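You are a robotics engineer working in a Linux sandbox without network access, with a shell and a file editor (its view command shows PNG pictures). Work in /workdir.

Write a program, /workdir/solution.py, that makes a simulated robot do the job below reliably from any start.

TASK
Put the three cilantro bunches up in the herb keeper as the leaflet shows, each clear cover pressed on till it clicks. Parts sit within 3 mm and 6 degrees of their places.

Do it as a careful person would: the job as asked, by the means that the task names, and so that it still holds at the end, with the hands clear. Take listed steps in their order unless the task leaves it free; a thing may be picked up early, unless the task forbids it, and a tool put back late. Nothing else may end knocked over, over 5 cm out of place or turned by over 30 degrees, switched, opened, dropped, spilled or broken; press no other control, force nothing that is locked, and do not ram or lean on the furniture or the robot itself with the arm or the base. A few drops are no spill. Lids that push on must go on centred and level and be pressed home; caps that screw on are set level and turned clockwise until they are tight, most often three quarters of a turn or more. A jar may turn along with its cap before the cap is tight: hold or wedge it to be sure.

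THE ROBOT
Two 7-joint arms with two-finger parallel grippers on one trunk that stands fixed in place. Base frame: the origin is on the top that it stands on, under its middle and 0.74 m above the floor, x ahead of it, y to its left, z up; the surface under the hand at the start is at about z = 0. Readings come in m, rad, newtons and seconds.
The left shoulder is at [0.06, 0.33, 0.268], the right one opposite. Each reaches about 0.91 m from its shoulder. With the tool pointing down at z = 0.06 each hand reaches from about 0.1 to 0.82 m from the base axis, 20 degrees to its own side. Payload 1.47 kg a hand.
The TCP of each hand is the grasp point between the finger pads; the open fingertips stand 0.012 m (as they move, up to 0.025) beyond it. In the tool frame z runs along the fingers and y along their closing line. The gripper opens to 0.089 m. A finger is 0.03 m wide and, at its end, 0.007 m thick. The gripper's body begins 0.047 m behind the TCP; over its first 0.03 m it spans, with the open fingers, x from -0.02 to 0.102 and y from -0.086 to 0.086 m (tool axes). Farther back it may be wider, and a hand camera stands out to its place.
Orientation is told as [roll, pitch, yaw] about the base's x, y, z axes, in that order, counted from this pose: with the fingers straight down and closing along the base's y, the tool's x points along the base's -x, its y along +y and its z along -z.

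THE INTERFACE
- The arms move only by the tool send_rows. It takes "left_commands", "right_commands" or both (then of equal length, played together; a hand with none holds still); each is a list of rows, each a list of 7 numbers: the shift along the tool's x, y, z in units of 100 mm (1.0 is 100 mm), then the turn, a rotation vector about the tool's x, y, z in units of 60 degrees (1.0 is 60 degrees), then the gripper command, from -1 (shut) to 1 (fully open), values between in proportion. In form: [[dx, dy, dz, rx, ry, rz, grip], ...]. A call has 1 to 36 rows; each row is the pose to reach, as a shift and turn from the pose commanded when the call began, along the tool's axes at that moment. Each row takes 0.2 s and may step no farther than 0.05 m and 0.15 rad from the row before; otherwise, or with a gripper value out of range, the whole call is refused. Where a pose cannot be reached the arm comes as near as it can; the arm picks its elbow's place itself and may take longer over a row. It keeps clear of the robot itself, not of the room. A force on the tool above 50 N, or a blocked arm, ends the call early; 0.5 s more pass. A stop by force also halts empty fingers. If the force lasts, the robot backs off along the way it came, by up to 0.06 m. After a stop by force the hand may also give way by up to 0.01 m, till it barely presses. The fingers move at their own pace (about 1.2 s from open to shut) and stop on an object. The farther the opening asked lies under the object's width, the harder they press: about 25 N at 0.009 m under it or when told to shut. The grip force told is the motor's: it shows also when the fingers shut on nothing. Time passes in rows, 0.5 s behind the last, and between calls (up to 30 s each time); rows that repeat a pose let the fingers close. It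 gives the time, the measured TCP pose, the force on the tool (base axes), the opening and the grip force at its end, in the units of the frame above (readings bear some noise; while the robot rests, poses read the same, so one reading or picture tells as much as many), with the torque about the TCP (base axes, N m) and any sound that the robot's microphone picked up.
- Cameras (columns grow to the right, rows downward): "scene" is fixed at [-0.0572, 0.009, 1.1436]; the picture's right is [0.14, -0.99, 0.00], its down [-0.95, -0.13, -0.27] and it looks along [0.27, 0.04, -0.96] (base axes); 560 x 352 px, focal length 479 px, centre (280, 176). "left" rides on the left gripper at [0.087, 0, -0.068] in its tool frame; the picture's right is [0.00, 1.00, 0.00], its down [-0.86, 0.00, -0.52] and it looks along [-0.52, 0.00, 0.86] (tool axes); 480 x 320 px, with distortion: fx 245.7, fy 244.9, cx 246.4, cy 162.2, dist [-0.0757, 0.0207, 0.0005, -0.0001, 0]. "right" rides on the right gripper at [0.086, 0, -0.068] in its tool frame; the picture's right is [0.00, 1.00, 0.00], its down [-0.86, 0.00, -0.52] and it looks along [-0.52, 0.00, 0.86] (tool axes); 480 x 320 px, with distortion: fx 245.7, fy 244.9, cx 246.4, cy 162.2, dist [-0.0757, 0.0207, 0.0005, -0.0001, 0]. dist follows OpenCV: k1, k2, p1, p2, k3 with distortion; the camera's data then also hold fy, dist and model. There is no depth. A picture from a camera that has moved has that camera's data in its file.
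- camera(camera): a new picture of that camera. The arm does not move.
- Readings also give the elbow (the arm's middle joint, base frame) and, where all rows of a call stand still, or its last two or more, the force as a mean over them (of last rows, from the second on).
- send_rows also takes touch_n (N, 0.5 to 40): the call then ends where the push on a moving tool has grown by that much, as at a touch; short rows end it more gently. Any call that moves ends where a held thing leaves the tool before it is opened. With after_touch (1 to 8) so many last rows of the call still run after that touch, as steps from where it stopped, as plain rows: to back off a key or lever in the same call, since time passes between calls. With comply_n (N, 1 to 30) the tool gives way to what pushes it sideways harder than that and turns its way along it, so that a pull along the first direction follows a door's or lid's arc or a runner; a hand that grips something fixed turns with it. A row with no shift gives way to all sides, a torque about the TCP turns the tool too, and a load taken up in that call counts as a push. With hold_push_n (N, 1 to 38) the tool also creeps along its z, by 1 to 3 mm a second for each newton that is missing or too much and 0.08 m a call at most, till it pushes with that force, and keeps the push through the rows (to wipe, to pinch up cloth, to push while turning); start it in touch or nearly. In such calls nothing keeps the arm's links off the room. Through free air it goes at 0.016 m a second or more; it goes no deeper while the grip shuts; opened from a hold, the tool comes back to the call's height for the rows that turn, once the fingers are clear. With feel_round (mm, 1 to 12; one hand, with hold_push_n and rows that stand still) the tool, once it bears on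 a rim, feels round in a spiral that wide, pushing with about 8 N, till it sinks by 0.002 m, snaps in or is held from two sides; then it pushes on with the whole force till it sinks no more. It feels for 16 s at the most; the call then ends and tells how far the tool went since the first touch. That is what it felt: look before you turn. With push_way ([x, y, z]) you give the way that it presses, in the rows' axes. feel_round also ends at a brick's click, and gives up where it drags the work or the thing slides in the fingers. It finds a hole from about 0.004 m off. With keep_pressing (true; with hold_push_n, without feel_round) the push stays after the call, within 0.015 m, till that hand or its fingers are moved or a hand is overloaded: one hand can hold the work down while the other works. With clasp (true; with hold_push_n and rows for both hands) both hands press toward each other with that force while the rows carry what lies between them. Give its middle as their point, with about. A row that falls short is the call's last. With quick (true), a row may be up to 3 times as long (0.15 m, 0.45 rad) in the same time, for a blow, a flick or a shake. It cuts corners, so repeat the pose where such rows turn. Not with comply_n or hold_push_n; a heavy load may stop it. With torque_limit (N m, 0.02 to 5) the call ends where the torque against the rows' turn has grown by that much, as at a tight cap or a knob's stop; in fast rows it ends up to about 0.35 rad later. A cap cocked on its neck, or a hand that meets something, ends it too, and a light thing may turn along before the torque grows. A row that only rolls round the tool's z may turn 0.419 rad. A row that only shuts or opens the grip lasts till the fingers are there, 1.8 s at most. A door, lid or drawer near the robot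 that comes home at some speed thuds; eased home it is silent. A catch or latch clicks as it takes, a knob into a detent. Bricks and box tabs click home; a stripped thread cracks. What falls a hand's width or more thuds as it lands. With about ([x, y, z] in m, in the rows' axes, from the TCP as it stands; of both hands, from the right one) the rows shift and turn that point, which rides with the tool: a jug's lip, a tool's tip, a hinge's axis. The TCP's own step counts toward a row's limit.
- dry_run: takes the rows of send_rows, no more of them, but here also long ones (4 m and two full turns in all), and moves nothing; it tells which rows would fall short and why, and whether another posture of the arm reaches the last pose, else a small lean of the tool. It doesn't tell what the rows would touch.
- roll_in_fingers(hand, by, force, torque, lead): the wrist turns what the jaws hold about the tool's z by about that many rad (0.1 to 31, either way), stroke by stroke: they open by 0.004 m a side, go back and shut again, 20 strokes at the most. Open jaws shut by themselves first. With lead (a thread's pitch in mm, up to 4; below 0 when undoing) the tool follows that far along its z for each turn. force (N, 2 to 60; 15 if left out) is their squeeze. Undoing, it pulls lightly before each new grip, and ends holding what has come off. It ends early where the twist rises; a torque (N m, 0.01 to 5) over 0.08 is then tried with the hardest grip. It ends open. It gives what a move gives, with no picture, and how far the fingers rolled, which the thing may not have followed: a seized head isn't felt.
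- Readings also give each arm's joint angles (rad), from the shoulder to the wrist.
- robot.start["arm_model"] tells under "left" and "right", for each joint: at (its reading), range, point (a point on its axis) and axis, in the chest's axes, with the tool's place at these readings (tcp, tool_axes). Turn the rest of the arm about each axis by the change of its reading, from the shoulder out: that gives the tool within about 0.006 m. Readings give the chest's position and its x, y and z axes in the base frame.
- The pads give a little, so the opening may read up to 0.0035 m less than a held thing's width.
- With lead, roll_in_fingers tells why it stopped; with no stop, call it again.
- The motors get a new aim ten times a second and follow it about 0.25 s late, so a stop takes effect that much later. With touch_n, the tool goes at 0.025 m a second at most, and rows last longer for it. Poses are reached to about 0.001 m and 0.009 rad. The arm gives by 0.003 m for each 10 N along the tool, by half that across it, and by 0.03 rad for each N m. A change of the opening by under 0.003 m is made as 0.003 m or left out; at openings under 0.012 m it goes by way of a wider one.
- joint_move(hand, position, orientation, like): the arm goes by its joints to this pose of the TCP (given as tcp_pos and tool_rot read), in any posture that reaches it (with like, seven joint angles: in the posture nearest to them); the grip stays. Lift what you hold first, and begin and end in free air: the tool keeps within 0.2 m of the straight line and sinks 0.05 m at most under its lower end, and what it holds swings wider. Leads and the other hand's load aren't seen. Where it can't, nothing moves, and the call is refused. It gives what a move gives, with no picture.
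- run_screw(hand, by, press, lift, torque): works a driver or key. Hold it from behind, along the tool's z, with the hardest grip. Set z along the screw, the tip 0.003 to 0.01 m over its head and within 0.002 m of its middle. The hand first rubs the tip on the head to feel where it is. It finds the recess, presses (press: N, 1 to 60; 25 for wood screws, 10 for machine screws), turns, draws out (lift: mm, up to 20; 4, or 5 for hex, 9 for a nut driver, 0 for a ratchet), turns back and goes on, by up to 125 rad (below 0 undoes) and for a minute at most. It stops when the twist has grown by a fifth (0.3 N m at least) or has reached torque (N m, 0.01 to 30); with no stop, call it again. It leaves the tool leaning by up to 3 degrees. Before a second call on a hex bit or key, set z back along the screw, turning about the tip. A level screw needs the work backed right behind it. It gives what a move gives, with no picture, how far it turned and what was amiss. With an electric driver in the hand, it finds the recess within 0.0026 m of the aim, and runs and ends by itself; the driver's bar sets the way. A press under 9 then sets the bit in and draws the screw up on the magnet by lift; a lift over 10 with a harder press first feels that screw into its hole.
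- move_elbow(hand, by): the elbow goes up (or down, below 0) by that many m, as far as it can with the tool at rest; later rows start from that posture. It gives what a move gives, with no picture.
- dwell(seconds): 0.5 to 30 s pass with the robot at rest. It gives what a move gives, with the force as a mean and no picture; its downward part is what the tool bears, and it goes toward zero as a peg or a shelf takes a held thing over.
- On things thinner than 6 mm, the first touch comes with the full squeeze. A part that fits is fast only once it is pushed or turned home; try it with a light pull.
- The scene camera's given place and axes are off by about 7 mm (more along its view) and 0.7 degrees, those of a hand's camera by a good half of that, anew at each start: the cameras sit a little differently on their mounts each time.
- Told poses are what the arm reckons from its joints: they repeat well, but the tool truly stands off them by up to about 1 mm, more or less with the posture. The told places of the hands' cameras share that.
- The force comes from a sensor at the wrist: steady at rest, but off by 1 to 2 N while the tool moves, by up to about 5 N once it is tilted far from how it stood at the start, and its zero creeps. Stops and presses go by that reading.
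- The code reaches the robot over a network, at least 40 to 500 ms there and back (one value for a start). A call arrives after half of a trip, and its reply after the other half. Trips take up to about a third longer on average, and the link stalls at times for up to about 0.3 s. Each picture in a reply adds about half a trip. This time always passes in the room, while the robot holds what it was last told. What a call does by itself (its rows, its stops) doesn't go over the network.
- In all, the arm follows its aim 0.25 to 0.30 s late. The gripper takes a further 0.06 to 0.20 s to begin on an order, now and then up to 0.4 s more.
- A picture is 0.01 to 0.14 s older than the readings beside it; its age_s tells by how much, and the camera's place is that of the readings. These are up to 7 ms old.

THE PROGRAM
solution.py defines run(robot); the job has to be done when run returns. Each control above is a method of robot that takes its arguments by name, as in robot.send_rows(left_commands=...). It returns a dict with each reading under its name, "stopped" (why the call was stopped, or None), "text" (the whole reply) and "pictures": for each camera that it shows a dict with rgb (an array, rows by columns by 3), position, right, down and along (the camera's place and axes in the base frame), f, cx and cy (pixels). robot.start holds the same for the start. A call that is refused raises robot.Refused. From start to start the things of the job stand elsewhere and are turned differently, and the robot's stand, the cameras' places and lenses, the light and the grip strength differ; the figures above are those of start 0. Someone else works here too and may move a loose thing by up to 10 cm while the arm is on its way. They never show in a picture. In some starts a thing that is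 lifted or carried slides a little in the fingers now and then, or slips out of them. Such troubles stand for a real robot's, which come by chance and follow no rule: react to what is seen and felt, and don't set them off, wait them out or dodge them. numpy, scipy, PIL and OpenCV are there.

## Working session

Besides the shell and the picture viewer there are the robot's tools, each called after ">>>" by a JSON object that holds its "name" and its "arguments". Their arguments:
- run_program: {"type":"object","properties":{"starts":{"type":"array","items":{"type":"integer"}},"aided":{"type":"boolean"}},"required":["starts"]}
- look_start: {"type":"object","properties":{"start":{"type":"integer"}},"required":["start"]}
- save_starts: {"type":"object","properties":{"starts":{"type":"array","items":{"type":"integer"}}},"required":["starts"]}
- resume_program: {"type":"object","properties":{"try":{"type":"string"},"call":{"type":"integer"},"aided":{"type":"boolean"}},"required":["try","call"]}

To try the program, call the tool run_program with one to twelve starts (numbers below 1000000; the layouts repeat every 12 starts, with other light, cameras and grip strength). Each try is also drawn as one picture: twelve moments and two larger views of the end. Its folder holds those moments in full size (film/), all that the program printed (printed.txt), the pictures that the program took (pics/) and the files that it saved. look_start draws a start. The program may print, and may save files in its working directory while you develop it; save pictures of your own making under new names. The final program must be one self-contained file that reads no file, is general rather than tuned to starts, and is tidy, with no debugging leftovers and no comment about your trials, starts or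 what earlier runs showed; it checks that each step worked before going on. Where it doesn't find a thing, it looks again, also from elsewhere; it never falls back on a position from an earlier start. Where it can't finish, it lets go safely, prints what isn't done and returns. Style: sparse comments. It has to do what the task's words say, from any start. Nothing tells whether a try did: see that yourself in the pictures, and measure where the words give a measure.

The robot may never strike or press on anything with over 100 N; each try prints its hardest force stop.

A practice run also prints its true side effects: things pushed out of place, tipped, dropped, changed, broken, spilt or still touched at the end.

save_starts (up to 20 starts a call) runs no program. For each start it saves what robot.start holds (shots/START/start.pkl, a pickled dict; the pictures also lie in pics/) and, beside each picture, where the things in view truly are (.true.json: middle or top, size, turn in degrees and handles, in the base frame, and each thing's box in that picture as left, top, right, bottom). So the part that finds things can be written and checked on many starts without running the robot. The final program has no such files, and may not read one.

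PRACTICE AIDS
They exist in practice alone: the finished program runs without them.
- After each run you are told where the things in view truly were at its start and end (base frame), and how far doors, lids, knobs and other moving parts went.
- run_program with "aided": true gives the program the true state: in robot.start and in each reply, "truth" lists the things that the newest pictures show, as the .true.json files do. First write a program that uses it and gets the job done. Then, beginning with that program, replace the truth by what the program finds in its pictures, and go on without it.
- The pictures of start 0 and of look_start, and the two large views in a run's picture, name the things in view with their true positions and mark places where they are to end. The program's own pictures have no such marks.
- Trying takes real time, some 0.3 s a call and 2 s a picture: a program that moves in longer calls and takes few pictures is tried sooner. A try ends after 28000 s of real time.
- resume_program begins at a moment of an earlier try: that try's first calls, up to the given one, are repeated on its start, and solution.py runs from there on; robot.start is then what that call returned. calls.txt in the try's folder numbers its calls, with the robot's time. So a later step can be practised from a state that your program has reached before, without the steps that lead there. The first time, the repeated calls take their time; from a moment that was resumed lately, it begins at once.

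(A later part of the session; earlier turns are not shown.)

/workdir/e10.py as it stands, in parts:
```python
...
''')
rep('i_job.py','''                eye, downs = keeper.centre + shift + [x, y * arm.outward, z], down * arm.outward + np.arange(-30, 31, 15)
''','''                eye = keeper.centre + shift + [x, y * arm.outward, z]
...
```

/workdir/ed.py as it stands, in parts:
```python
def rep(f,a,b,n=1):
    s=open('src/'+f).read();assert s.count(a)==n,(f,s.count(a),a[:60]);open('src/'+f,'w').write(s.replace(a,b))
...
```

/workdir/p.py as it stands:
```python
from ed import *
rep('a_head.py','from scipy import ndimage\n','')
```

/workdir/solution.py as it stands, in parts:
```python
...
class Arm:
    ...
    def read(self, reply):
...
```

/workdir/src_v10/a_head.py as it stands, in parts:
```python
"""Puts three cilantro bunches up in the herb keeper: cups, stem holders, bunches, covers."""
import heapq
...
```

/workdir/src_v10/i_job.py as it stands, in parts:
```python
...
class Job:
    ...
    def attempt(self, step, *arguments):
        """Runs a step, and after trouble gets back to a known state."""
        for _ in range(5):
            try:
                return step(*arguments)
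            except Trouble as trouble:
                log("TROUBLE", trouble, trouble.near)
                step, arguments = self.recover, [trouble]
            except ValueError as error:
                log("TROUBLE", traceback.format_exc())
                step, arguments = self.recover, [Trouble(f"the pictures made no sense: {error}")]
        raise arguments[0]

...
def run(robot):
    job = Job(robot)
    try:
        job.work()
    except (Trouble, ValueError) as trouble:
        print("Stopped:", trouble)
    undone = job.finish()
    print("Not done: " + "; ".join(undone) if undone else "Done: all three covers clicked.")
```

View /workdir/v/a.png

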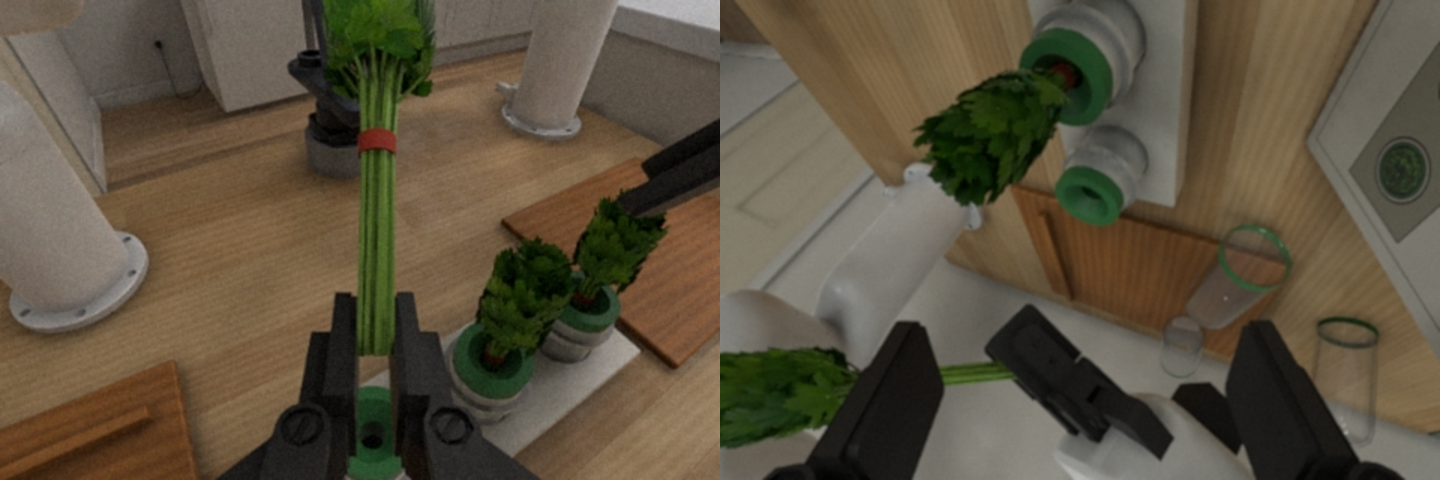

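```bash
cd /workdir; cat src/b_kin.py; sed -n 465,482p runs/038_start258/calls.txt
```

```text
# ---------------------------------------------------------------- arm model

SHOULDER = np.array([0.06, -0.33, 0.268])
LINK_STEPS = np.array([[0, 0, 0], [0, 0, 0], [0, 0, .293], [.0525, 0, 0], [-.0775, 0, .3425],
                       [0, 0, 0], [-.076, 0, .097]])
TOOL_LENGTH = 0.1498
TOOL_TURN = np.diag([-1.0, -1.0, 1.0])
JOINT_LOW = np.array([-3.054, -2.024, -3.054, -0.052, -3.054, -1.658, -3.054])
JOINT_HIGH = np.array([3.054, 2.059, 3.054, 3.159, 3.054, 3.106, 3.054])
FULL_OPENING = 0.0888
LOWEST_ELBOW = 0.34  # the controller lifts an elbow that is asked to be lower
ELBOW_ROOM = 0.03  # and lets it drift a little
LINK_CAPSULES = [  # frame, ends, radius; of the right arm, the left one is its mirror image
    (0, (0, 0, -.22), (0, 0, -.10), .052), (0, (0, -.015, -.03), (0, .07, 0), .053),
    (1, (0, .07, .05), (0, .07, .125), .05), (1, (0, 0, .12), (0, 0, .19), .05),
    (2, (.025, .01, -.05), (.0525, .015, 0), .049), (2, (.0525, -.025, 0), (.0525, -.065, 0), .05),
    (3, (-.04, -.068, .04), (-.0775, -.068, .075), .047), (3, (-.0775, -.005, .075), (-.0775, 0, .19), .045),
    (4, (0, -.03, -.125), (0, -.06, -.04), .037),
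    (5, (0, -.055, 0), (0, .015, 0), .043), (5, (-.076, 0, -.022), (-.076, 0, .09), .043)]


def capsule_balls(a, b, radius, step):
    count = int(np.ceil(norm(np.subtract(b, a)) / step)) + 1
    return np.c_[np.linspace(a, b, count), np.full(count, radius)]


LINK_BALLS = np.vstack([capsule_balls(a, b, r, 0.042) for _, a, b, r in LINK_CAPSULES])
LINK_FRAME = np.concatenate([[f] * len(capsule_balls(a, b, r, 0.042)) for f, a, b, r in LINK_CAPSULES])


def finger_tip(opening):
    """How far the fingertips stand beyond the TCP."""
    return np.sqrt(0.055 ** 2 - (0.0355 - (FULL_OPENING - opening) / 2) ** 2) - 0.030


@lru_cache(maxsize=256)
def hand_balls(opening, fine=False):
    """Balls (x, y, z, radius) in the tool frame that cover fingers, body and camera."""
    tip = finger_tip(opening)
    if fine:
        finger = [(x, r, -back, r) for back, r in ((.004, .004), (.012, .004), (.02, .0045), (.03, .006))
                  for x in np.linspace(r - .015, .015 - r, 4)]
        finger += [(x, out, -back, r) for out, back, r in ((.01, .041, .01), (.018, .051, .01), (.028, .063, .012))
                   for x in (-.006, .006)]
    else:
        finger = [(x, .004, -back, .009) for back in (.007, .025) for x in (-.008, .008)]
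        finger += [(0, .012, -.043, .016), (0, .026, -.061, .017)]
    finger = np.array(finger) + [0, opening / 2, tip, 0]
    half = np.vstack([finger, [(0, 0.4 * opening + .032, -.06, .017), (0, .036, -.08, .018), (0, .02, -.068, .021)]])
    body = [(0, 0, -.068, .021), (-.006, 0, -.128, .046), (.052, 0, -.1, .014), (.084, 0, -.085, .02),
            (.086, 0, -.069, .015)]
    body += [(.032 * x - .006, .032 * y, -.095, .014) for x, y, _ in heading(np.radians(np.arange(0, 360, 36)))]
    return np.vstack([half, half * [1, -1, 1, 1], body])


def link_frames(side, q):
    """Origins and axes of the seven links and of the tool, for any number of postures."""
    q = np.asarray(q, float)
    origin, R = SHOULDER + np.zeros(q.shape[:-1] + (3,)), np.eye(3)
    origins, axes = [], []
    for j in range(7):
        origin = origin + R @ LINK_STEPS[j]
        R = R @ (rot_y if j % 2 else rot_z)(q[..., j])
        origins.append(origin)
        axes.append(R)
    origins = np.stack(origins + [origin + R[..., 2] * TOOL_LENGTH], -2)
    axes = np.stack(axes + [R @ TOOL_TURN], -3)
    if side == "left":
        return origins @ MIRROR, MIRROR @ axes @ MIRROR
    return origins, axes


def tool_pose(side, q):
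    origins, axes = link_frames(side, q)
    return origins[..., 7, :], axes[..., 7, :, :]


def link_points(side, origins, axes):
    local = LINK_BALLS[:, :3] @ (MIRROR if side == "left" else np.eye(3))
    return origins[..., LINK_FRAME, :] + (axes[..., LINK_FRAME, :, :] * local[:, None, :]).sum(-1)


def tool_points(p, R, balls):
    return p[..., None, :] + balls[:, :3] @ np.swapaxes(R, -1, -2)


def within_limits(q, margin):
    return ((q > JOINT_LOW + margin) & (q < JOINT_HIGH - margin)).all(-1)


def all_postures(side, p, R, steps=48):
    """Closed-form solutions for a tool pose, over a sweep of the last joint."""
    if side == "left":
        p, R = p @ MIRROR, MIRROR @ R @ MIRROR
    q7 = np.linspace(-2.85, 2.85, steps)
    R6 = R @ TOOL_TURN @ rot_z(-q7)
    wrist = p - TOOL_LENGTH * R[:, 2] - R6 @ LINK_STEPS[6] - SHOULDER
    reach, way = norm(wrist), unit(wrist)
    upper, fore = LINK_STEPS[2] + LINK_STEPS[3], LINK_STEPS[4]
    found = []
    with np.errstate(invalid="ignore", divide="ignore"):
        bend = (reach ** 2 - upper @ upper - fore @ fore) / (2 * norm(upper) * norm(fore))
        q4 = angle_between(unit(upper), unit(fore)) + np.arccos(bend)
        along = (upper[0] * np.sin(q4) + upper[2] * np.cos(q4) + fore[2]) / reach
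        lean = (R6[..., 1] * way).sum(-1)
        u = R6[..., 1] - lean[:, None] * way
        a = -along * lean / norm(u)
        b = np.sqrt(1 - along ** 2 - a ** 2)
        for swivel in (1, -1):
            z4 = along[:, None] * way + a[:, None] * unit(u) + swivel * b[:, None] * np.cross(way, unit(u))
            y4 = unit(np.cross(way, z4))
            R4 = np.stack([np.cross(y4, z4), y4, z4], -1)
            S, W = R4 @ rot_y(-q4), np.swapaxes(R4, 1, 2) @ R6
            q5 = np.arctan2(-W[:, 0, 1], W[:, 1, 1])
            q6 = (np.arctan2(-W[:, 2, 0], W[:, 2, 2]) + 2.4) % (2 * np.pi) - 2.4
            for s in (1, -1):
                found.append(np.stack([np.arctan2(s * S[:, 1, 2], s * S[:, 0, 2]), s * np.arccos(S[:, 2, 2]),
                                       np.arctan2(s * S[:, 2, 1], -s * S[:, 2, 0]), q4, q5, q6, q7], -1))
    found = np.vstack(found)
    wrist_over = (np.abs(found[:, 4]) > 1.7) & (found[:, 5] < 0.4)
    return found[within_limits(found, 0.18) & ~wrist_over]


def jacobian(side, origins, axes):
    spin = np.stack([axes[..., j, :, 1] if j % 2 else axes[..., j, :, 2] * (-1 if side == "left" else 1)
                     for j in range(7)], -2)
    shift = np.cross(spin, origins[..., 7:, :] - origins[..., :7, :])
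    return np.swapaxes(np.concatenate([shift, 0.3 * spin], -1), -1, -2)


def follow(side, q, p, R):
    """The postures that the arm slides into from q when rows take the tool to a nearby pose; nan if none."""
    q = np.array(q, float)
    for _ in range(14):
        origins, axes = link_frames(side, q)
        miss = np.concatenate([p - origins[..., 7, :], 0.3 * rotvec(R @ np.swapaxes(axes[..., 7, :, :], -1, -2))], -1)
        size = norm(miss)[..., None]
        if size.max() < 2e-4:
            break
        J = jacobian(side, origins, axes)
        step = miss * np.minimum(1, 0.025 / np.maximum(size, 1e-9))
        Jt = np.swapaxes(J, -1, -2)
        q += (Jt @ np.linalg.solve(J @ Jt + 1e-4 * np.eye(6), step[..., None]))[..., 0]
    return np.where(size < 1e-3, q, np.nan)


def awkwardness(q):
    """How far postures are from the usual ones: elbow up, shoulder and wrist not turned over."""
    return (np.maximum(np.abs(q[..., [0, 2, 4]]) - 1.5, 0) ** 2).sum(-1)


def shoulder_play(q):
    """Near 0, the elbow has to swing widely for a small move of the tool."""
    return np.hypot(np.sin(q[..., 1]), np.cos(q[..., 2]))


def self_gap(links, hand, radii):
    """Least gap between parts of one arm that can meet."""
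    def gap(a, ra, b, rb):
        square = (a * a).sum(-1)[..., :, None] + (b * b).sum(-1)[..., None, :] - 2 * a @ np.swapaxes(b, -1, -2)
        return (np.sqrt(np.maximum(square, 0)) - ra[:, None] - rb).min((-1, -2))

    def group(low, high):
        pick = (LINK_FRAME >= low) & (LINK_FRAME <= high)
        return links[..., pick, :], LINK_BALLS[pick, 3]

    return np.minimum(gap(*group(0, 1), *group(4, 5)), gap(*group(0, 3), hand, radii))


# ---------------------------------------------------------------- obstacles

def corner_distance(a, b):
    """Signed distance from a body, given those from two of its faces that meet at a right angle."""
    return np.sqrt(np.maximum(a, 0) ** 2 + np.maximum(b, 0) ** 2) + np.minimum(np.maximum(a, b), 0)


class Box:
    def __init__(self, centre, R, half):
        self.centre, self.R, self.half = np.array(centre, float), R, np.array(half, float)

    def distance(self, points):
        out = np.abs((points - self.centre) @ self.R) - self.half
        deepest = np.maximum(np.maximum(out[..., 0], out[..., 1]), out[..., 2])
        return norm(np.maximum(out, 0)) + np.minimum(deepest, 0)


class Rod:
    """A cylinder with flat ends."""

    def __init__(self, a, b, radius):
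        a, b = np.array(a, float), np.array(b, float)
        self.centre, self.axis, self.half, self.radius = (a + b) / 2, unit(b - a), norm(b - a) / 2, radius

    def distance(self, points):
        d = points - self.centre
        along = d @ self.axis
        side = np.sqrt(np.maximum(np.einsum("...i,...i", d, d) - along ** 2, 0)) - self.radius
        return corner_distance(side, np.abs(along) - self.half)


class Balls:
    def __init__(self, centres, radii):
        self.centres, self.radii = centres, radii

    def distance(self, points):
        square = (points * points).sum(-1)[..., None] + (self.centres ** 2).sum(-1) - 2 * points @ self.centres.T
        return (np.sqrt(np.maximum(square, 0)) - self.radii).min(-1)


def clearance(obstacles, points, radii):
    gap = np.full(points.shape[:-2], 1.0)
    for obstacle in obstacles:
        gap = np.minimum(gap, (obstacle.distance(points) - radii).min(-1))
    return gap


class Space:
    """What one arm, with its hand as given by balls, has to keep clear of; fences are for the hand alone."""

    def __init__(self, side, obstacles, balls, fences=()):
        self.side, self.obstacles, self.balls, self.fences = side, obstacles, balls, list(fences)

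    def all_gaps(self, q):
        """Clearances of the links (also from the arm itself) and of the hand, one for each obstacle."""
        origins, axes = link_frames(self.side, q)
        links = link_points(self.side, origins, axes)
        hand = tool_points(origins[..., 7, :], axes[..., 7, :, :], self.balls)
        radii = LINK_BALLS[:, 3] + np.where((LINK_FRAME == 2) | (LINK_FRAME == 3), ELBOW_ROOM, 0)
        arm = [clearance([obstacle], links[..., 4:, :], radii[4:]) for obstacle in self.obstacles]
        arm += [self_gap(links, hand, self.balls[:, 3]) - 0.028, origins[..., 3, 2] - LOWEST_ELBOW,
                origins[..., 7, 0] - 0.03, 0.7 - origins[..., 7, 2]]  # the tool stays in front, and not overhead
        # with a level tool on a straight wrist, joint_move may choose another posture than the one asked for
        arm.append(0.15 * np.maximum(-0.25 - axes[..., 7, 2, 2], q[..., 5] - 0.75))
        hand = [clearance([obstacle], hand, self.balls[:, 3]) for obstacle in self.obstacles + self.fences]
        return np.array(arm), np.array(hand)

    def arm_gap(self, q):
        return self.all_gaps(q)[0].min(0)

    def gap(self, q):
        return np.concatenate(self.all_gaps(q)).min(0)

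    def passable(self, a, b, margin=0.022):
        """Whether the straight way in joint space is free; near its ends it may be as tight as they are."""
        length = np.abs(b - a).max()
        share = np.linspace(0, 1, int(length / 0.03) + 3)
        gap = np.concatenate(self.all_gaps(a + share[:, None] * (b - a)))
        ends = np.minimum(gap[:, :1] + 0.04 * length * share, gap[:, -1:] + 0.04 * length * (1 - share)) - 0.002
        return bool((gap >= np.minimum(margin, ends)).all())

    def route(self, start, goal, spreads):
        """Postures to pass on a free way from start to goal, or None. Detours are drawn with these spreads."""
        if self.passable(start, goal):
            return [goal]
        rng = np.random.default_rng(0)
        trees = [[(start, None)], [(goal, None)]]
        for spread in spreads:
            trial = start + rng.uniform(-0.1, 1.1, (200, 1)) * (goal - start) + rng.normal(0, spread, (200, 7))
            trial = trial[within_limits(trial, 0.2)]
            trial = trial[self.gap(trial) > 0.035]
            for q in trial[np.argsort(norm(trial - start) + norm(trial - goal))][:45]:
                joined = []
                for tree in trees:
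                    near = np.argsort([norm(node[0] - q) for node in tree])[:2]
                    parent = next((tree[i] for i in near if self.passable(tree[i][0], q)), None)
                    if parent is not None:
                        tree.append((q, parent))
                        joined.append(tree[-1])
                if len(joined) == 2:
                    return self.shorten(self.branch(joined[0])[::-1] + self.branch(joined[1])[1:])
        return None

    @staticmethod
    def branch(node):
        postures = []
        while node is not None:
            postures.append(node[0])
            node = node[1]
        return postures

    def shorten(self, way):
        kept, i = [], 0
        while i < len(way) - 1:
            i = next((j for j in range(len(way) - 1, i + 1, -1) if self.passable(way[i], way[j])), i + 1)
            kept.append(way[i])
        return kept


465 1187.5 s send_rows
466 1190.8 s send_rows
467 1193.7 s joint_move
468 1196.4 s joint_move
469 1200.0 s joint_move
470 1200.5 s camera
471 1201.2 s camera
472 1203.3 s dwell
473 1204.7 s dwell
474 1207.5 s joint_move
475 1210.2 s joint_move
476 1212.8 s joint_move
477 1215.4 s joint_move
478 1218.3 s send_rows
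479 1220.3 s send_rows
480 1223.2 s send_rows
481 1225.7 s joint_move
482 1228.2 s joint_move
```

```bash
cd /workdir; cat src/d_view.py src/e_keeper.py
```

```text
# ---------------------------------------------------------------- pictures

def ramp(value, low, high):
    return np.clip((value - low) / (high - low), 0, 1).astype(np.float32)


def sample(image, uv):
    """Values of an image at any array of pixel places; 0 outside."""
    flat = uv.reshape(-1, 2).astype(np.float32)
    padded = np.zeros((len(flat) // 512 + 1, 512, 2), np.float32)
    padded.reshape(-1, 2)[:len(flat)] = flat
    values = cv2.remap(image, padded, None, cv2.INTER_LINEAR)
    return values.reshape((-1,) + image.shape[2:])[:len(flat)].reshape(uv.shape[:-1] + image.shape[2:])


def camera_pose(picture):
    axes = np.stack([picture["right"], picture["down"], picture["along"]], -1)
    return np.array(picture["position"], float), Rotation.from_matrix(axes).as_matrix()


class Lens:
    """A camera's told place on the tool at p, R, with its errors (place, turn, focal length) and its white."""

    def __init__(self, picture, p=np.zeros(3), R=np.eye(3)):
        eye, axes = camera_pose(picture)
        self.at, self.axes = (eye - p) @ R, R.T @ axes
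        self.fix, self.white = np.zeros(7), np.ones(3)

    def tool_pose(self, eye, target, down):
        """The tool pose that has the camera at eye and the target a little above the picture's middle."""
        along = unit(target - eye)
        right = unit(np.cross(down, along))
        R = np.stack([right, np.cross(along, right), along], -1) @ turn(-0.12 * X) @ self.axes.T
        return eye - R @ self.at, R


def colour_map(make):
    """A map of a view that is worked out when it is needed, and kept for the latest views only."""
    return property(lru_cache(maxsize=6)(make))


def disc(size):
    return cv2.getStructuringElement(cv2.MORPH_ELLIPSE, (size, size))


class View:
    """A picture with its camera, and maps of the colours that tell the things apart."""

    def __init__(self, picture, lens):
        self.told_eye, self.told_axes = camera_pose(picture)
        self.R = self.told_axes @ lens.axes.T
        self.p = self.told_eye - self.R @ lens.at
        self.told_focal = np.array([picture["f"], picture.get("fy") or picture["f"]])
        self.centre = np.array([picture["cx"], picture["cy"]]) - 0.5
        self.dist = picture["dist"] if picture.get("dist") is not None else np.zeros(5)
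        self.raw, self.white = picture["rgb"], np.float32(lens.white)
        self.open = np.zeros(self.raw.shape[:2], np.float32)
        self.open[2:-2, 2:-2] = 1
        self.set_lens(lens.fix)

    def set_lens(self, fix):
        self.eye = self.told_eye + self.told_axes @ fix[:3]
        self.axes = self.told_axes @ turn(fix[3:6])
        self.focal = self.told_focal * (1 + fix[6])

    @colour_map
    def rgb(self):
        rgb = np.float32(self.raw) / self.white
        return cv2.GaussianBlur(rgb * np.float32(90 / np.median(rgb[..., 1])), (0, 0), 0.6)

    @colour_map
    def logs(self):
        return cv2.split(np.log(cv2.GaussianBlur(np.float32(self.raw) / self.white, (0, 0), 0.7) + 3))

    @colour_map
    def greenness(self):
        return self.logs[1] - self.logs[0]

    @colour_map
    def blueness(self):
        return self.logs[2] - self.logs[0]

    @colour_map
    def warmth(self):
        return self.logs[1] - self.logs[2]

    @colour_map
    def shade(self):
        return -2 * (self.logs[0] + self.logs[1])

    @colour_map
    def green(self):
        return ramp(self.greenness, -0.1, 0.2) * ramp(self.warmth, 0.05, 0.2)

    @colour_map
    def emerald(self):
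        return self.green * ramp(self.blueness, -0.45, -0.15)

    @colour_map
    def leafy(self):
        return self.green * ramp(self.warmth, 0.45, 0.75)

    @colour_map
    def pale(self):
        return ramp(self.blueness, -0.42, -0.18) * (1 - ramp(self.greenness, 0.08, 0.2))

    @colour_map
    def ruddy(self):
        return ramp(-self.greenness, 0.2, 0.5)

    @colour_map
    def ring(self):
        leafy = cv2.dilate(self.green * ramp(self.warmth, 0.75, 0.95), np.ones((5, 5)))
        narrow = cv2.morphologyEx(self.greenness, cv2.MORPH_TOPHAT, disc(19))
        return ramp(narrow, 0.07, 0.4) * ramp(self.warmth, 0, 0.1) * (1 - leafy)

    @colour_map
    def band(self):
        return ramp(-self.greenness, 0.3, 0.7) * cv2.morphologyEx(self.green, cv2.MORPH_CLOSE, disc(19))

    @colour_map
    def dark_line(self):
        return ramp(cv2.morphologyEx(self.shade, cv2.MORPH_TOPHAT, disc(9)), 0.16, 0.64)

    def project(self, points):
        local = (points - self.eye.astype(points.dtype)) @ self.axes.astype(points.dtype)
        depth = np.maximum(local[..., 2], 1e-3)
        x, y = np.clip(local[..., 0] / depth, -2, 2), np.clip(local[..., 1] / depth, -2, 2)
        k1, k2, p1, p2, k3 = self.dist
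        r2 = x * x + y * y
        gain = 1 + r2 * (k1 + r2 * (k2 + r2 * k3))
        bent = np.stack([x * gain + 2 * p1 * x * y + p2 * (r2 + 2 * x * x),
                         y * gain + p1 * (r2 + 2 * y * y) + 2 * p2 * x * y], -1)
        return bent * self.focal + self.centre

    def sees(self, points):
        return sample(self.open, self.project(points)) > 0.99

    def paint(self, image, corners, value, grow=0):
        """Fills the part of an image that a convex body covers."""
        corners = corners[(corners - self.eye) @ self.axes[:, 2] > 0.005]
        if len(corners) > 2:
            hull = cv2.convexHull(np.round(self.project(corners)).astype(np.int32))
            cv2.fillConvexPoly(image, hull, value)
            if grow:
                cv2.polylines(image, [hull], True, value, 2 * grow)

    def hide_fingers(self, opening):
        for pieces in (((0, 0, .008), (.04, 0, .015)), ((.036, 0, .03), (.06, -.004, .05))):
            corners = np.array([(x, opening / 2 + y, finger_tip(opening) - back)
                                for back, *ys in pieces for y in ys for x in (-.015, .015)])
            for mirror in (np.eye(3), MIRROR):
                self.paint(self.open, self.p + corners @ mirror @ self.R.T, 0, 1)
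        return self

    def hide_balls(self, balls, distance):
        """Hides what those balls cover that are nearer than the distance."""
        for centre, radius in zip(balls[:, :3], balls[:, 3]):
            ray = centre - self.eye
            if 1.2 * radius < norm(ray) < distance and unit(ray) @ self.axes[:, 2] > 0.35:
                self.paint(self.open, centre + circle(radius, 0, 10)[0] @ frame_about(unit(ray)).T, 0)

    def normals(self, points, tangents):
        uv = self.project(points)
        run = self.project(points + 1e-4 * tangents) - uv
        return uv, unit(np.stack([run[..., 1], -run[..., 0]], -1))

    def find_edges(self, image, uv, normal, reach, signed):
        """Offset along the normal, and strength, of the best edge near each place."""
        offsets = np.arange(-reach - 1.5, reach + 1.6, 0.5)
        across = uv[:, None] + offsets[:, None] * normal[:, None]
        aside = np.stack([-normal[:, 1], normal[:, 0]], -1)[:, None]
        strip = sum(sample(image, across + k * aside) for k in (-1, 0, 1)) / 3
        slope = (strip[:, :-3] - strip[:, 3:]) / 1.5
        slope = np.maximum(slope, 0) if signed else norm(slope) if slope.ndim == 3 else np.abs(slope)
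        offsets = offsets[:-3] + 0.75
        peak = (slope[:, 1:-1] >= slope[:, :-2]) & (slope[:, 1:-1] >= slope[:, 2:])
        best = (slope[:, 1:-1] * peak * np.exp(-0.5 * (offsets[1:-1] / reach) ** 2)).argmax(1) + 1
        rows = np.arange(len(uv))
        before, top, after = (slope[rows, best + k] for k in (-1, 0, 1))
        nudge = np.clip((after - before) / np.maximum(2 * (2 * top - before - after), 1e-6), -1, 1)
        usable = peak[rows, best - 1] & (sample(self.open, across[:, [0, len(offsets) // 2, -1]]).min(1) > 0.99)
        return offsets[best] + 0.5 * nudge, top * usable


def fit_edges(model, x, spread, stages, prior=None):
    """Moves the parameters x till the model's edges lie on those of the pictures.

    model.edges(x, channel) lists (view, local points, local tangents); model.place(x, view, local) puts them in the
    base frame. A stage is (channel, reach in pixels). Returns x and the share of the edges that were met."""
    x, prior, met = np.array(x, float), np.array(x if prior is None else prior, float), 0.0
    for channel, reach in stages:
        found, count = [], 0
        for view, points, tangents in model.edges(x, channel):
            world = model.place(x, view, points)
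            uv, normal = view.normals(world, (model.place(x, view, points + 1e-3 * tangents) - world) * 1e3)
            shown = sample(view.open, uv) > 0.99
            count += shown.sum()
            if shown.any():
                offset, strength = view.find_edges(getattr(view, channel), uv[shown], normal[shown], reach,
                                                   signed=channel != "rgb")
                weight = np.minimum(strength / EDGE_STRENGTH[channel], 1) ** 2
                found.append((view, points[shown], normal[shown], uv[shown] + offset[:, None] * normal[shown], weight))
        if count < 12:
            return x, 0.0
        weight = np.concatenate([f[4] for f in found])

        def misses(x):
            return np.concatenate([((v.project(model.place(x, v, p)) - at) * n).sum(-1) for v, p, n, at, _ in found])

        miss = misses(x)
        J = np.stack([(misses(x + 0.01 * step) - miss) * 100 for step in np.diag(spread)], -1)
        move, scale = np.zeros(len(x)), max(0.3 * reach, 0.45)
        for _ in range(5):
            w = weight / (1 + ((miss + J @ move) / scale) ** 2) / (2 * scale) ** 2
            move = np.linalg.solve(J.T * w @ J + np.eye(len(x)), -J.T @ (w * miss) - (x - prior) / spread)
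        x = x + move * spread
        met = float((weight * np.exp(-0.5 * ((miss + J @ move) / 0.7) ** 2)).sum() / count)
    return x, met


EDGE_STRENGTH = {"rgb": 5.0, "green": 0.15, "emerald": 0.15, "pale": 0.12, "ring": 0.1, "greenness": 0.045,
                 "shade": 0.14}


def circle(radius, height, count):
    around = heading(np.linspace(0, 2 * np.pi, count, endpoint=False))
    return around * radius + height * Z, np.cross(Z, around)


def line(a, b, count):
    return np.linspace(a, b, count + 2)[1:-1], np.tile(unit(np.subtract(b, a)), (count, 1))


def joined(curves):
    return tuple(map(np.concatenate, zip(*curves)))


def grid(*ticks):
    return np.stack(np.meshgrid(*ticks, indexing="ij"), -1).reshape(-1, len(ticks))


def plan_view(view, image, xs, ys, height):
    """An image as seen from straight above on a level plane, and where the view shows that plane."""
    uv = view.project(grid(xs, ys, [height]).astype(np.float32).reshape(len(xs), len(ys), 3))
    return sample(image, uv), sample(view.open, uv)


def probe(views, low, high, step, patterns):
    """How well each pattern fits the pictures at each place of a level grid.

    A pattern lists (colour map, points, weight). Returns the places and the scores, a row for each pattern."""
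    pad = int(max(np.abs(points[:, :2]).max() for pattern in patterns for _, points, _ in pattern) / step) + 1
    xs, ys = (np.arange(low[k] - pad * step, high[k] + (pad + 0.5) * step, step) for k in (0, 1))
    layers, scores = {}, np.zeros((len(patterns), len(xs) - 2 * pad, len(ys) - 2 * pad), np.float32)
    maps = {channel: [getattr(view, channel) for view in views] for channel in {row[0] for row in sum(patterns, [])}}
    for score, pattern in zip(scores, patterns):
        for channel, points, weight in pattern:
            for i, j, k in np.round(points / step).astype(int):
                if (channel, k) not in layers:
                    plans = np.array([plan_view(*pair, xs, ys, k * step) for pair in zip(views, maps[channel])])
                    layers[channel, k] = plans.prod(1).sum(0) / (plans[:, 1].sum(0) + 0.4)
                score += layers[channel, k][pad + i:, pad + j:][:score.shape[0], :score.shape[1]] * weight / len(points)
    return grid(xs[pad:-pad], ys[pad:-pad], [0.0]), scores.reshape(len(patterns), -1)


# ---------------------------------------------------------------- the keeper base

BASE_HALF = np.array([0.045, 0.13, 0.016])
BASE_TOP = 0.032
SOCKET_STEP = 0.085
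SOCKET_RADIUS = 0.025


class Keeper:
    """The base, given by x, y and yaw."""

    def __init__(self, pose):
        self.pose = np.array(pose, float)

    @property
    def centre(self):
        return np.r_[self.pose[:2], 0.0]

    def socket(self, slot):
        return self.centre + rot_z(self.pose[2]) @ Y * SOCKET_STEP * (1 - slot)

    def box(self):
        return Box(self.centre + BASE_HALF[2] * Z, rot_z(self.pose[2]), BASE_HALF)

    def refit(self, views, empty_slots, reaches=(3, 2, 1.5), spread=0.0015):
        """The base as these views show it, and how well they do."""
        x, met = fit_edges(KeeperFit(views, slots=empty_slots), np.r_[self.pose, 0],
                           np.array([1, 1, 4, 1]) * spread, [("rgb", reach) for reach in reaches])
        log("base from here", (x - np.r_[self.pose, 0]) * 1000, met)
        return Keeper(x[:3]), met

    def white(self, views):
        spots = np.array([(i, j, BASE_TOP) for i in (-0.035, 0.035) for j in np.linspace(-0.11, 0.11, 12)])
        spots = spots @ rot_z(self.pose[2]).T + self.centre
        colour = np.median(np.vstack([sample(v.raw, v.project(spots))[v.sees(spots)] for v in views]), 0)
        return colour / max(colour[1], 1)


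class KeeperFit:
    """Edges of the base and of the open fingers. Parameters: the base's pose and z, then the camera's errors."""

    def __init__(self, views, finger_views=(), slots=range(3)):
        self.views, self.finger_views = list(views), list(finger_views)
        corners = np.array([(1, 1), (-1, 1), (-1, -1), (1, -1), (1, 1)]) * (BASE_HALF[:2] - 0.0003)
        corners = np.c_[corners, np.full(5, BASE_TOP)]
        rim, around = circle(SOCKET_RADIUS, BASE_TOP, 36)
        self.base = joined([line(a, b, int(norm(b - a) / 0.006)) for a, b in zip(corners, corners[1:])]
                           + [(rim + (1 - slot) * SOCKET_STEP * Y, around) for slot in slots])
        half = joined([line((-.0149, .0449, .008), (-.0149, .0449, -.021), 12),
                       line((-.013, .0449, .0105), (.013, .0449, .0105), 10),
                       line((.0147, .0455, .0105), (.0147, .0515, .0105), 4),
                       line((.0147, .0526, .009), (.0147, .0526, -.002), 5)])
        self.fingers = joined([half, (half[0] @ MIRROR, half[1] @ MIRROR)])

    def edges(self, x, channel):
        return [(view, *self.base) for view in self.views] + [(view, *self.fingers) for view in self.finger_views]

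    def place(self, x, view, local):
        if len(x) > 4:
            view.set_lens(x[4:])
        if view in self.finger_views:
            return view.p + local @ view.R.T
        return local @ rot_z(x[2]).T + [x[0], x[1], x[3]]


def calibrate(keeper, lens, pictures):
    """Fits the base's pose and a hand camera's errors to pictures of the empty base; returns whether that worked."""
    views = [View(picture, lens).hide_fingers(FULL_OPENING) for picture in pictures]
    model = KeeperFit(views, [View(picture, lens) for picture in pictures])
    spread = np.array([.02, .02, .05, 1e-5, .004, .004, .008, .008, .008, .008, .012])
    x, met = fit_edges(model, np.r_[keeper.pose, np.zeros(8)], spread,
                       [("rgb", reach) for reach in (8, 7, 6, 5, 4, 3, 2, 1.5, 1.5)])
    log("calibrate", x, met)
    if met < 0.55:
        return False
    keeper.pose = x[:3]
    for view in views:
        view.set_lens(x[4:])
    lens.fix, lens.white = x[4:], keeper.white(views)
    return True


def find_keeper(view, near, reach, yaws):
    """The place of the base in one view, and how well it matched."""
    step, half = 0.004, 39
    xs, ys = (near[k] + np.arange(-reach[k] - half * step, reach[k] + (half + 1) * step, step) for k in (0, 1))
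    plan = plan_view(view, np.ascontiguousarray(view.rgb[..., 2]), xs, ys, BASE_TOP)[0]
    ticks = np.arange(-half, half + 1) * step
    cells = grid(ticks, ticks, [0.0]).reshape(len(ticks), len(ticks), 3)
    best = (np.r_[near[:2], 0.0], 0.0)
    for yaw in yaws:
        local = np.abs(cells @ rot_z(yaw))
        outside = (local[..., :2] - BASE_HALF[:2]).max(-1)
        hole = np.hypot(local[..., 0], np.minimum(local[..., 1], np.abs(local[..., 1] - SOCKET_STEP))) < SOCKET_RADIUS
        model = cv2.GaussianBlur(np.float32((outside < 0) - 0.5 * hole), (0, 0), 0.8)
        match = cv2.matchTemplate(plan, model, cv2.TM_CCOEFF_NORMED, mask=np.float32(outside < 0.018))
        match = np.where(np.abs(match) <= 1, match, 0)
        i, j = np.unravel_index(match.argmax(), match.shape)
        if match[i, j] > best[1]:
            best = (np.array([xs[i + half], ys[j + half], yaw]), float(match[i, j]))
    return best


# ---------------------------------------------------------------- the room

EASEL = np.array([0.098, 0.21, 0.265])  # half depth, half width, height
CUP_BOARD, HERB_BOARD = np.array([[0.105, 0.135, 0.01], [0.15, 0.13, 0.01]])
COUNTER_TOP = 0.16


class Sheet:
    """A flat quadrangle of known shape that stands on the table, found by a colour; its pose is x, y, yaw."""

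    def __init__(self, views, corners, channel, y_range=(-0.55, 0.55)):
        self.views = views
        self.border = joined([line(a, b, 24) for a, b in zip(corners, np.roll(corners, -1, 0))])
        rim = self.border[0][::3][self.border[0][::3, 2] < 0.15]
        outward = 0.016 * unit(rim - corners.mean(0))
        inside, outside = rim - outward, np.maximum(rim + outward, [-1, -1, 0])
        yaws = np.radians(np.arange(-36, 37, 4))
        places, scores = probe(views, (0.15, y_range[0]), (0.8, y_range[1]), 0.01,
                               [[(channel, inside @ R.T, 1), (channel, outside @ R.T, -1)] for R in rot_z(yaws)])
        k, i = np.unravel_index(scores.argmax(), scores.shape)
        self.pose, self.met = fit_edges(self, np.r_[places[i, :2], yaws[k]], np.array([.02, .02, .1]),
                                        [("rgb", reach) for reach in (10, 8, 6, 4, 3)])

    def edges(self, x, channel):
        return [(view, *self.border) for view in self.views]

    def place(self, x, view, local):
        return local @ rot_z(x[2]).T + [x[0], x[1], 0]


class Easel(Sheet):
    """The leaflet's stand, whose sloping printed side faces the robot; all room behind that is kept clear of."""

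    def __init__(self, views, margin):
        super().__init__(views, np.array([(-1, -1, 0), (-1, 1, 0), (0, 1, 1), (0, -1, 1)]) * EASEL, "pale")
        self.margin = margin

    def distance(self, points):
        x, y, z = np.moveaxis((points - [*self.pose[:2], 0]) @ rot_z(self.pose[2]), -1, 0)
        slope = ((z - EASEL[2]) * EASEL[0] - x * EASEL[2]) / norm(EASEL[::2])
        return corner_distance(np.maximum(slope, z - EASEL[2] - 0.025), np.abs(y) - EASEL[1]) - self.margin


def find_board(views, half, y_range):
    board = Sheet(views, np.array([(-1, -1, 1), (-1, 1, 1), (1, 1, 1), (1, -1, 1)]) * half, "ruddy", y_range)
    log("board", board.pose, board.met)
    return Box([*board.pose[:2], 0], rot_z(board.pose[2]), half + [0.002, 0.002, 0])


def table_edge(views, outward):
    """The y at which the table's wood ends on one side."""
    xs, ys = np.arange(0.05, 0.7, 0.02), outward * np.arange(0.38, 0.75, 0.003)
    rise = 0
    for view in views:
        pale, shown = plan_view(view, view.pale, xs, ys, 0)
        rise += ((pale[:, 4:] - pale[:, :-4]) * shown[:, 4:] * shown[:, :-4]).sum(0)
    return ys[rise.argmax() + 2]
```

```bash
cd /workdir; ls start0/pics v
```

```text
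000_left.json
000_left.png
000_right.json
000_right.png
000_scene.json
000_scene.png

v:
a.png
b.png
```

```bash
cd /workdir; cat > e11.py <<'EOF'
exec(open('ed.py').read())
rep('i_job.py','''        except Trouble as trouble:
            print("The hands could not''','''        except (Trouble, ValueError) as trouble:
            print("The hands could not''')
rep('a_head.py','''"""Puts three cilantro bunches up in the herb keeper: cups, stem holders, bunches, covers."""''',
'''"""Puts three cilantro bunches up in the herb keeper: first the cups, then stem holders, bunches and covers.

The hand cameras are fitted to the keeper base and find the parts by their outlines. One arm brings each part while
the other looks at how it is held; it is lowered by touch, and each cover is pressed till it clicks."""''')
EOF
python3 e11.py; python3 fin.py solution.py; python3 -m py_compile solution.py; grep -n "log(\|traceback\|report\|pickle\|open(" solution.py; grep -n "#" solution.py | grep -v "# ----"; python3 -m pyflakes solution.py 2>&1 | head; awk 'length>120' solution.py; cp solution.py final_v10.py; rm -rf src_v10; cp -r src src_v10; cat -s solution.py | wc -l; grep -n -B3 -A3 "except ValueError" solution.py
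```

```text
unused in edges {'channel', 'x'}
unused in edges {'channel', 'x'}
unused in place {'view'}
unused in place {'view'}
unused const _
2146 lines; longest 120
567:        return cv2.split(np.log(cv2.GaussianBlur(np.float32(self.raw) / self.white, (0, 0), 0.7) + 3))
96:LOWEST_ELBOW = 0.34  # the controller lifts an elbow that is asked to be lower
97:ELBOW_ROOM = 0.03  # and lets it drift a little
98:LINK_CAPSULES = [  # frame, ends, radius; of the right arm, the left one is its mirror image
316:                origins[..., 7, 0] - 0.03, 0.7 - origins[..., 7, 2]]  # the tool stays in front, and not overhead
317:        # with a level tool on a straight wrist, joint_move may choose another posture than the one asked for
864:EASEL = np.array([0.098, 0.21, 0.265])  # half depth, half width, height
988:             pinch=2.9, lean=1.2, least_met=0.42)  # the stems bruise in a firmer grip
995:RIM_OPENING = {CUP: 0.04, HOLDER: 0.034, COVER: 0.0}  # that sets the fingertips on a part's top
1075:    if look is BUNCH:  # the stems' edges tell little of depth and tilt
1198:    if part.kind in (CUP, HOLDER) and len(views) > 1:  # a narrow flange can also cock between them
1203:    if part.kind is COVER and part.matches(guess, 0.004, 0.08):  # its thin ring tells less than the grip does
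1270:CLUTTER_TOP = 0.135  # no loose part reaches higher
1318:                    cost += 0.25 * (lean > 0.6)  # the camera would not see the lower end
1463:        for rise in (0.045, 0.075) if goal.kind is COVER else ():  # up there it goes off centre, round the leaves
1465:        # a bunch's leaves catch on fingers that are not opened wide
1505:UNSEEN_EDGES, UNSEEN_ROOM = (0.42, -0.48), Box((1.25, 0, 0), np.eye(3), (1, 2, 0.29))  # kept clear of at first
1835:        if depth < 0.005:  # it would be let go before it is in
1990:            arm.swirl(0.009)  # its wall stands the bunch upright
python3.13: No module named pyflakes
2040
2100-                return step(*arguments)
2101-            except Trouble as trouble:
2102-                step, arguments = self.recover, [trouble]
2103:            except ValueError as error:
2104-                step, arguments = self.recover, [Trouble(f"the pictures made no sense: {error}")]
2105-        raise arguments[0]
2106-
```

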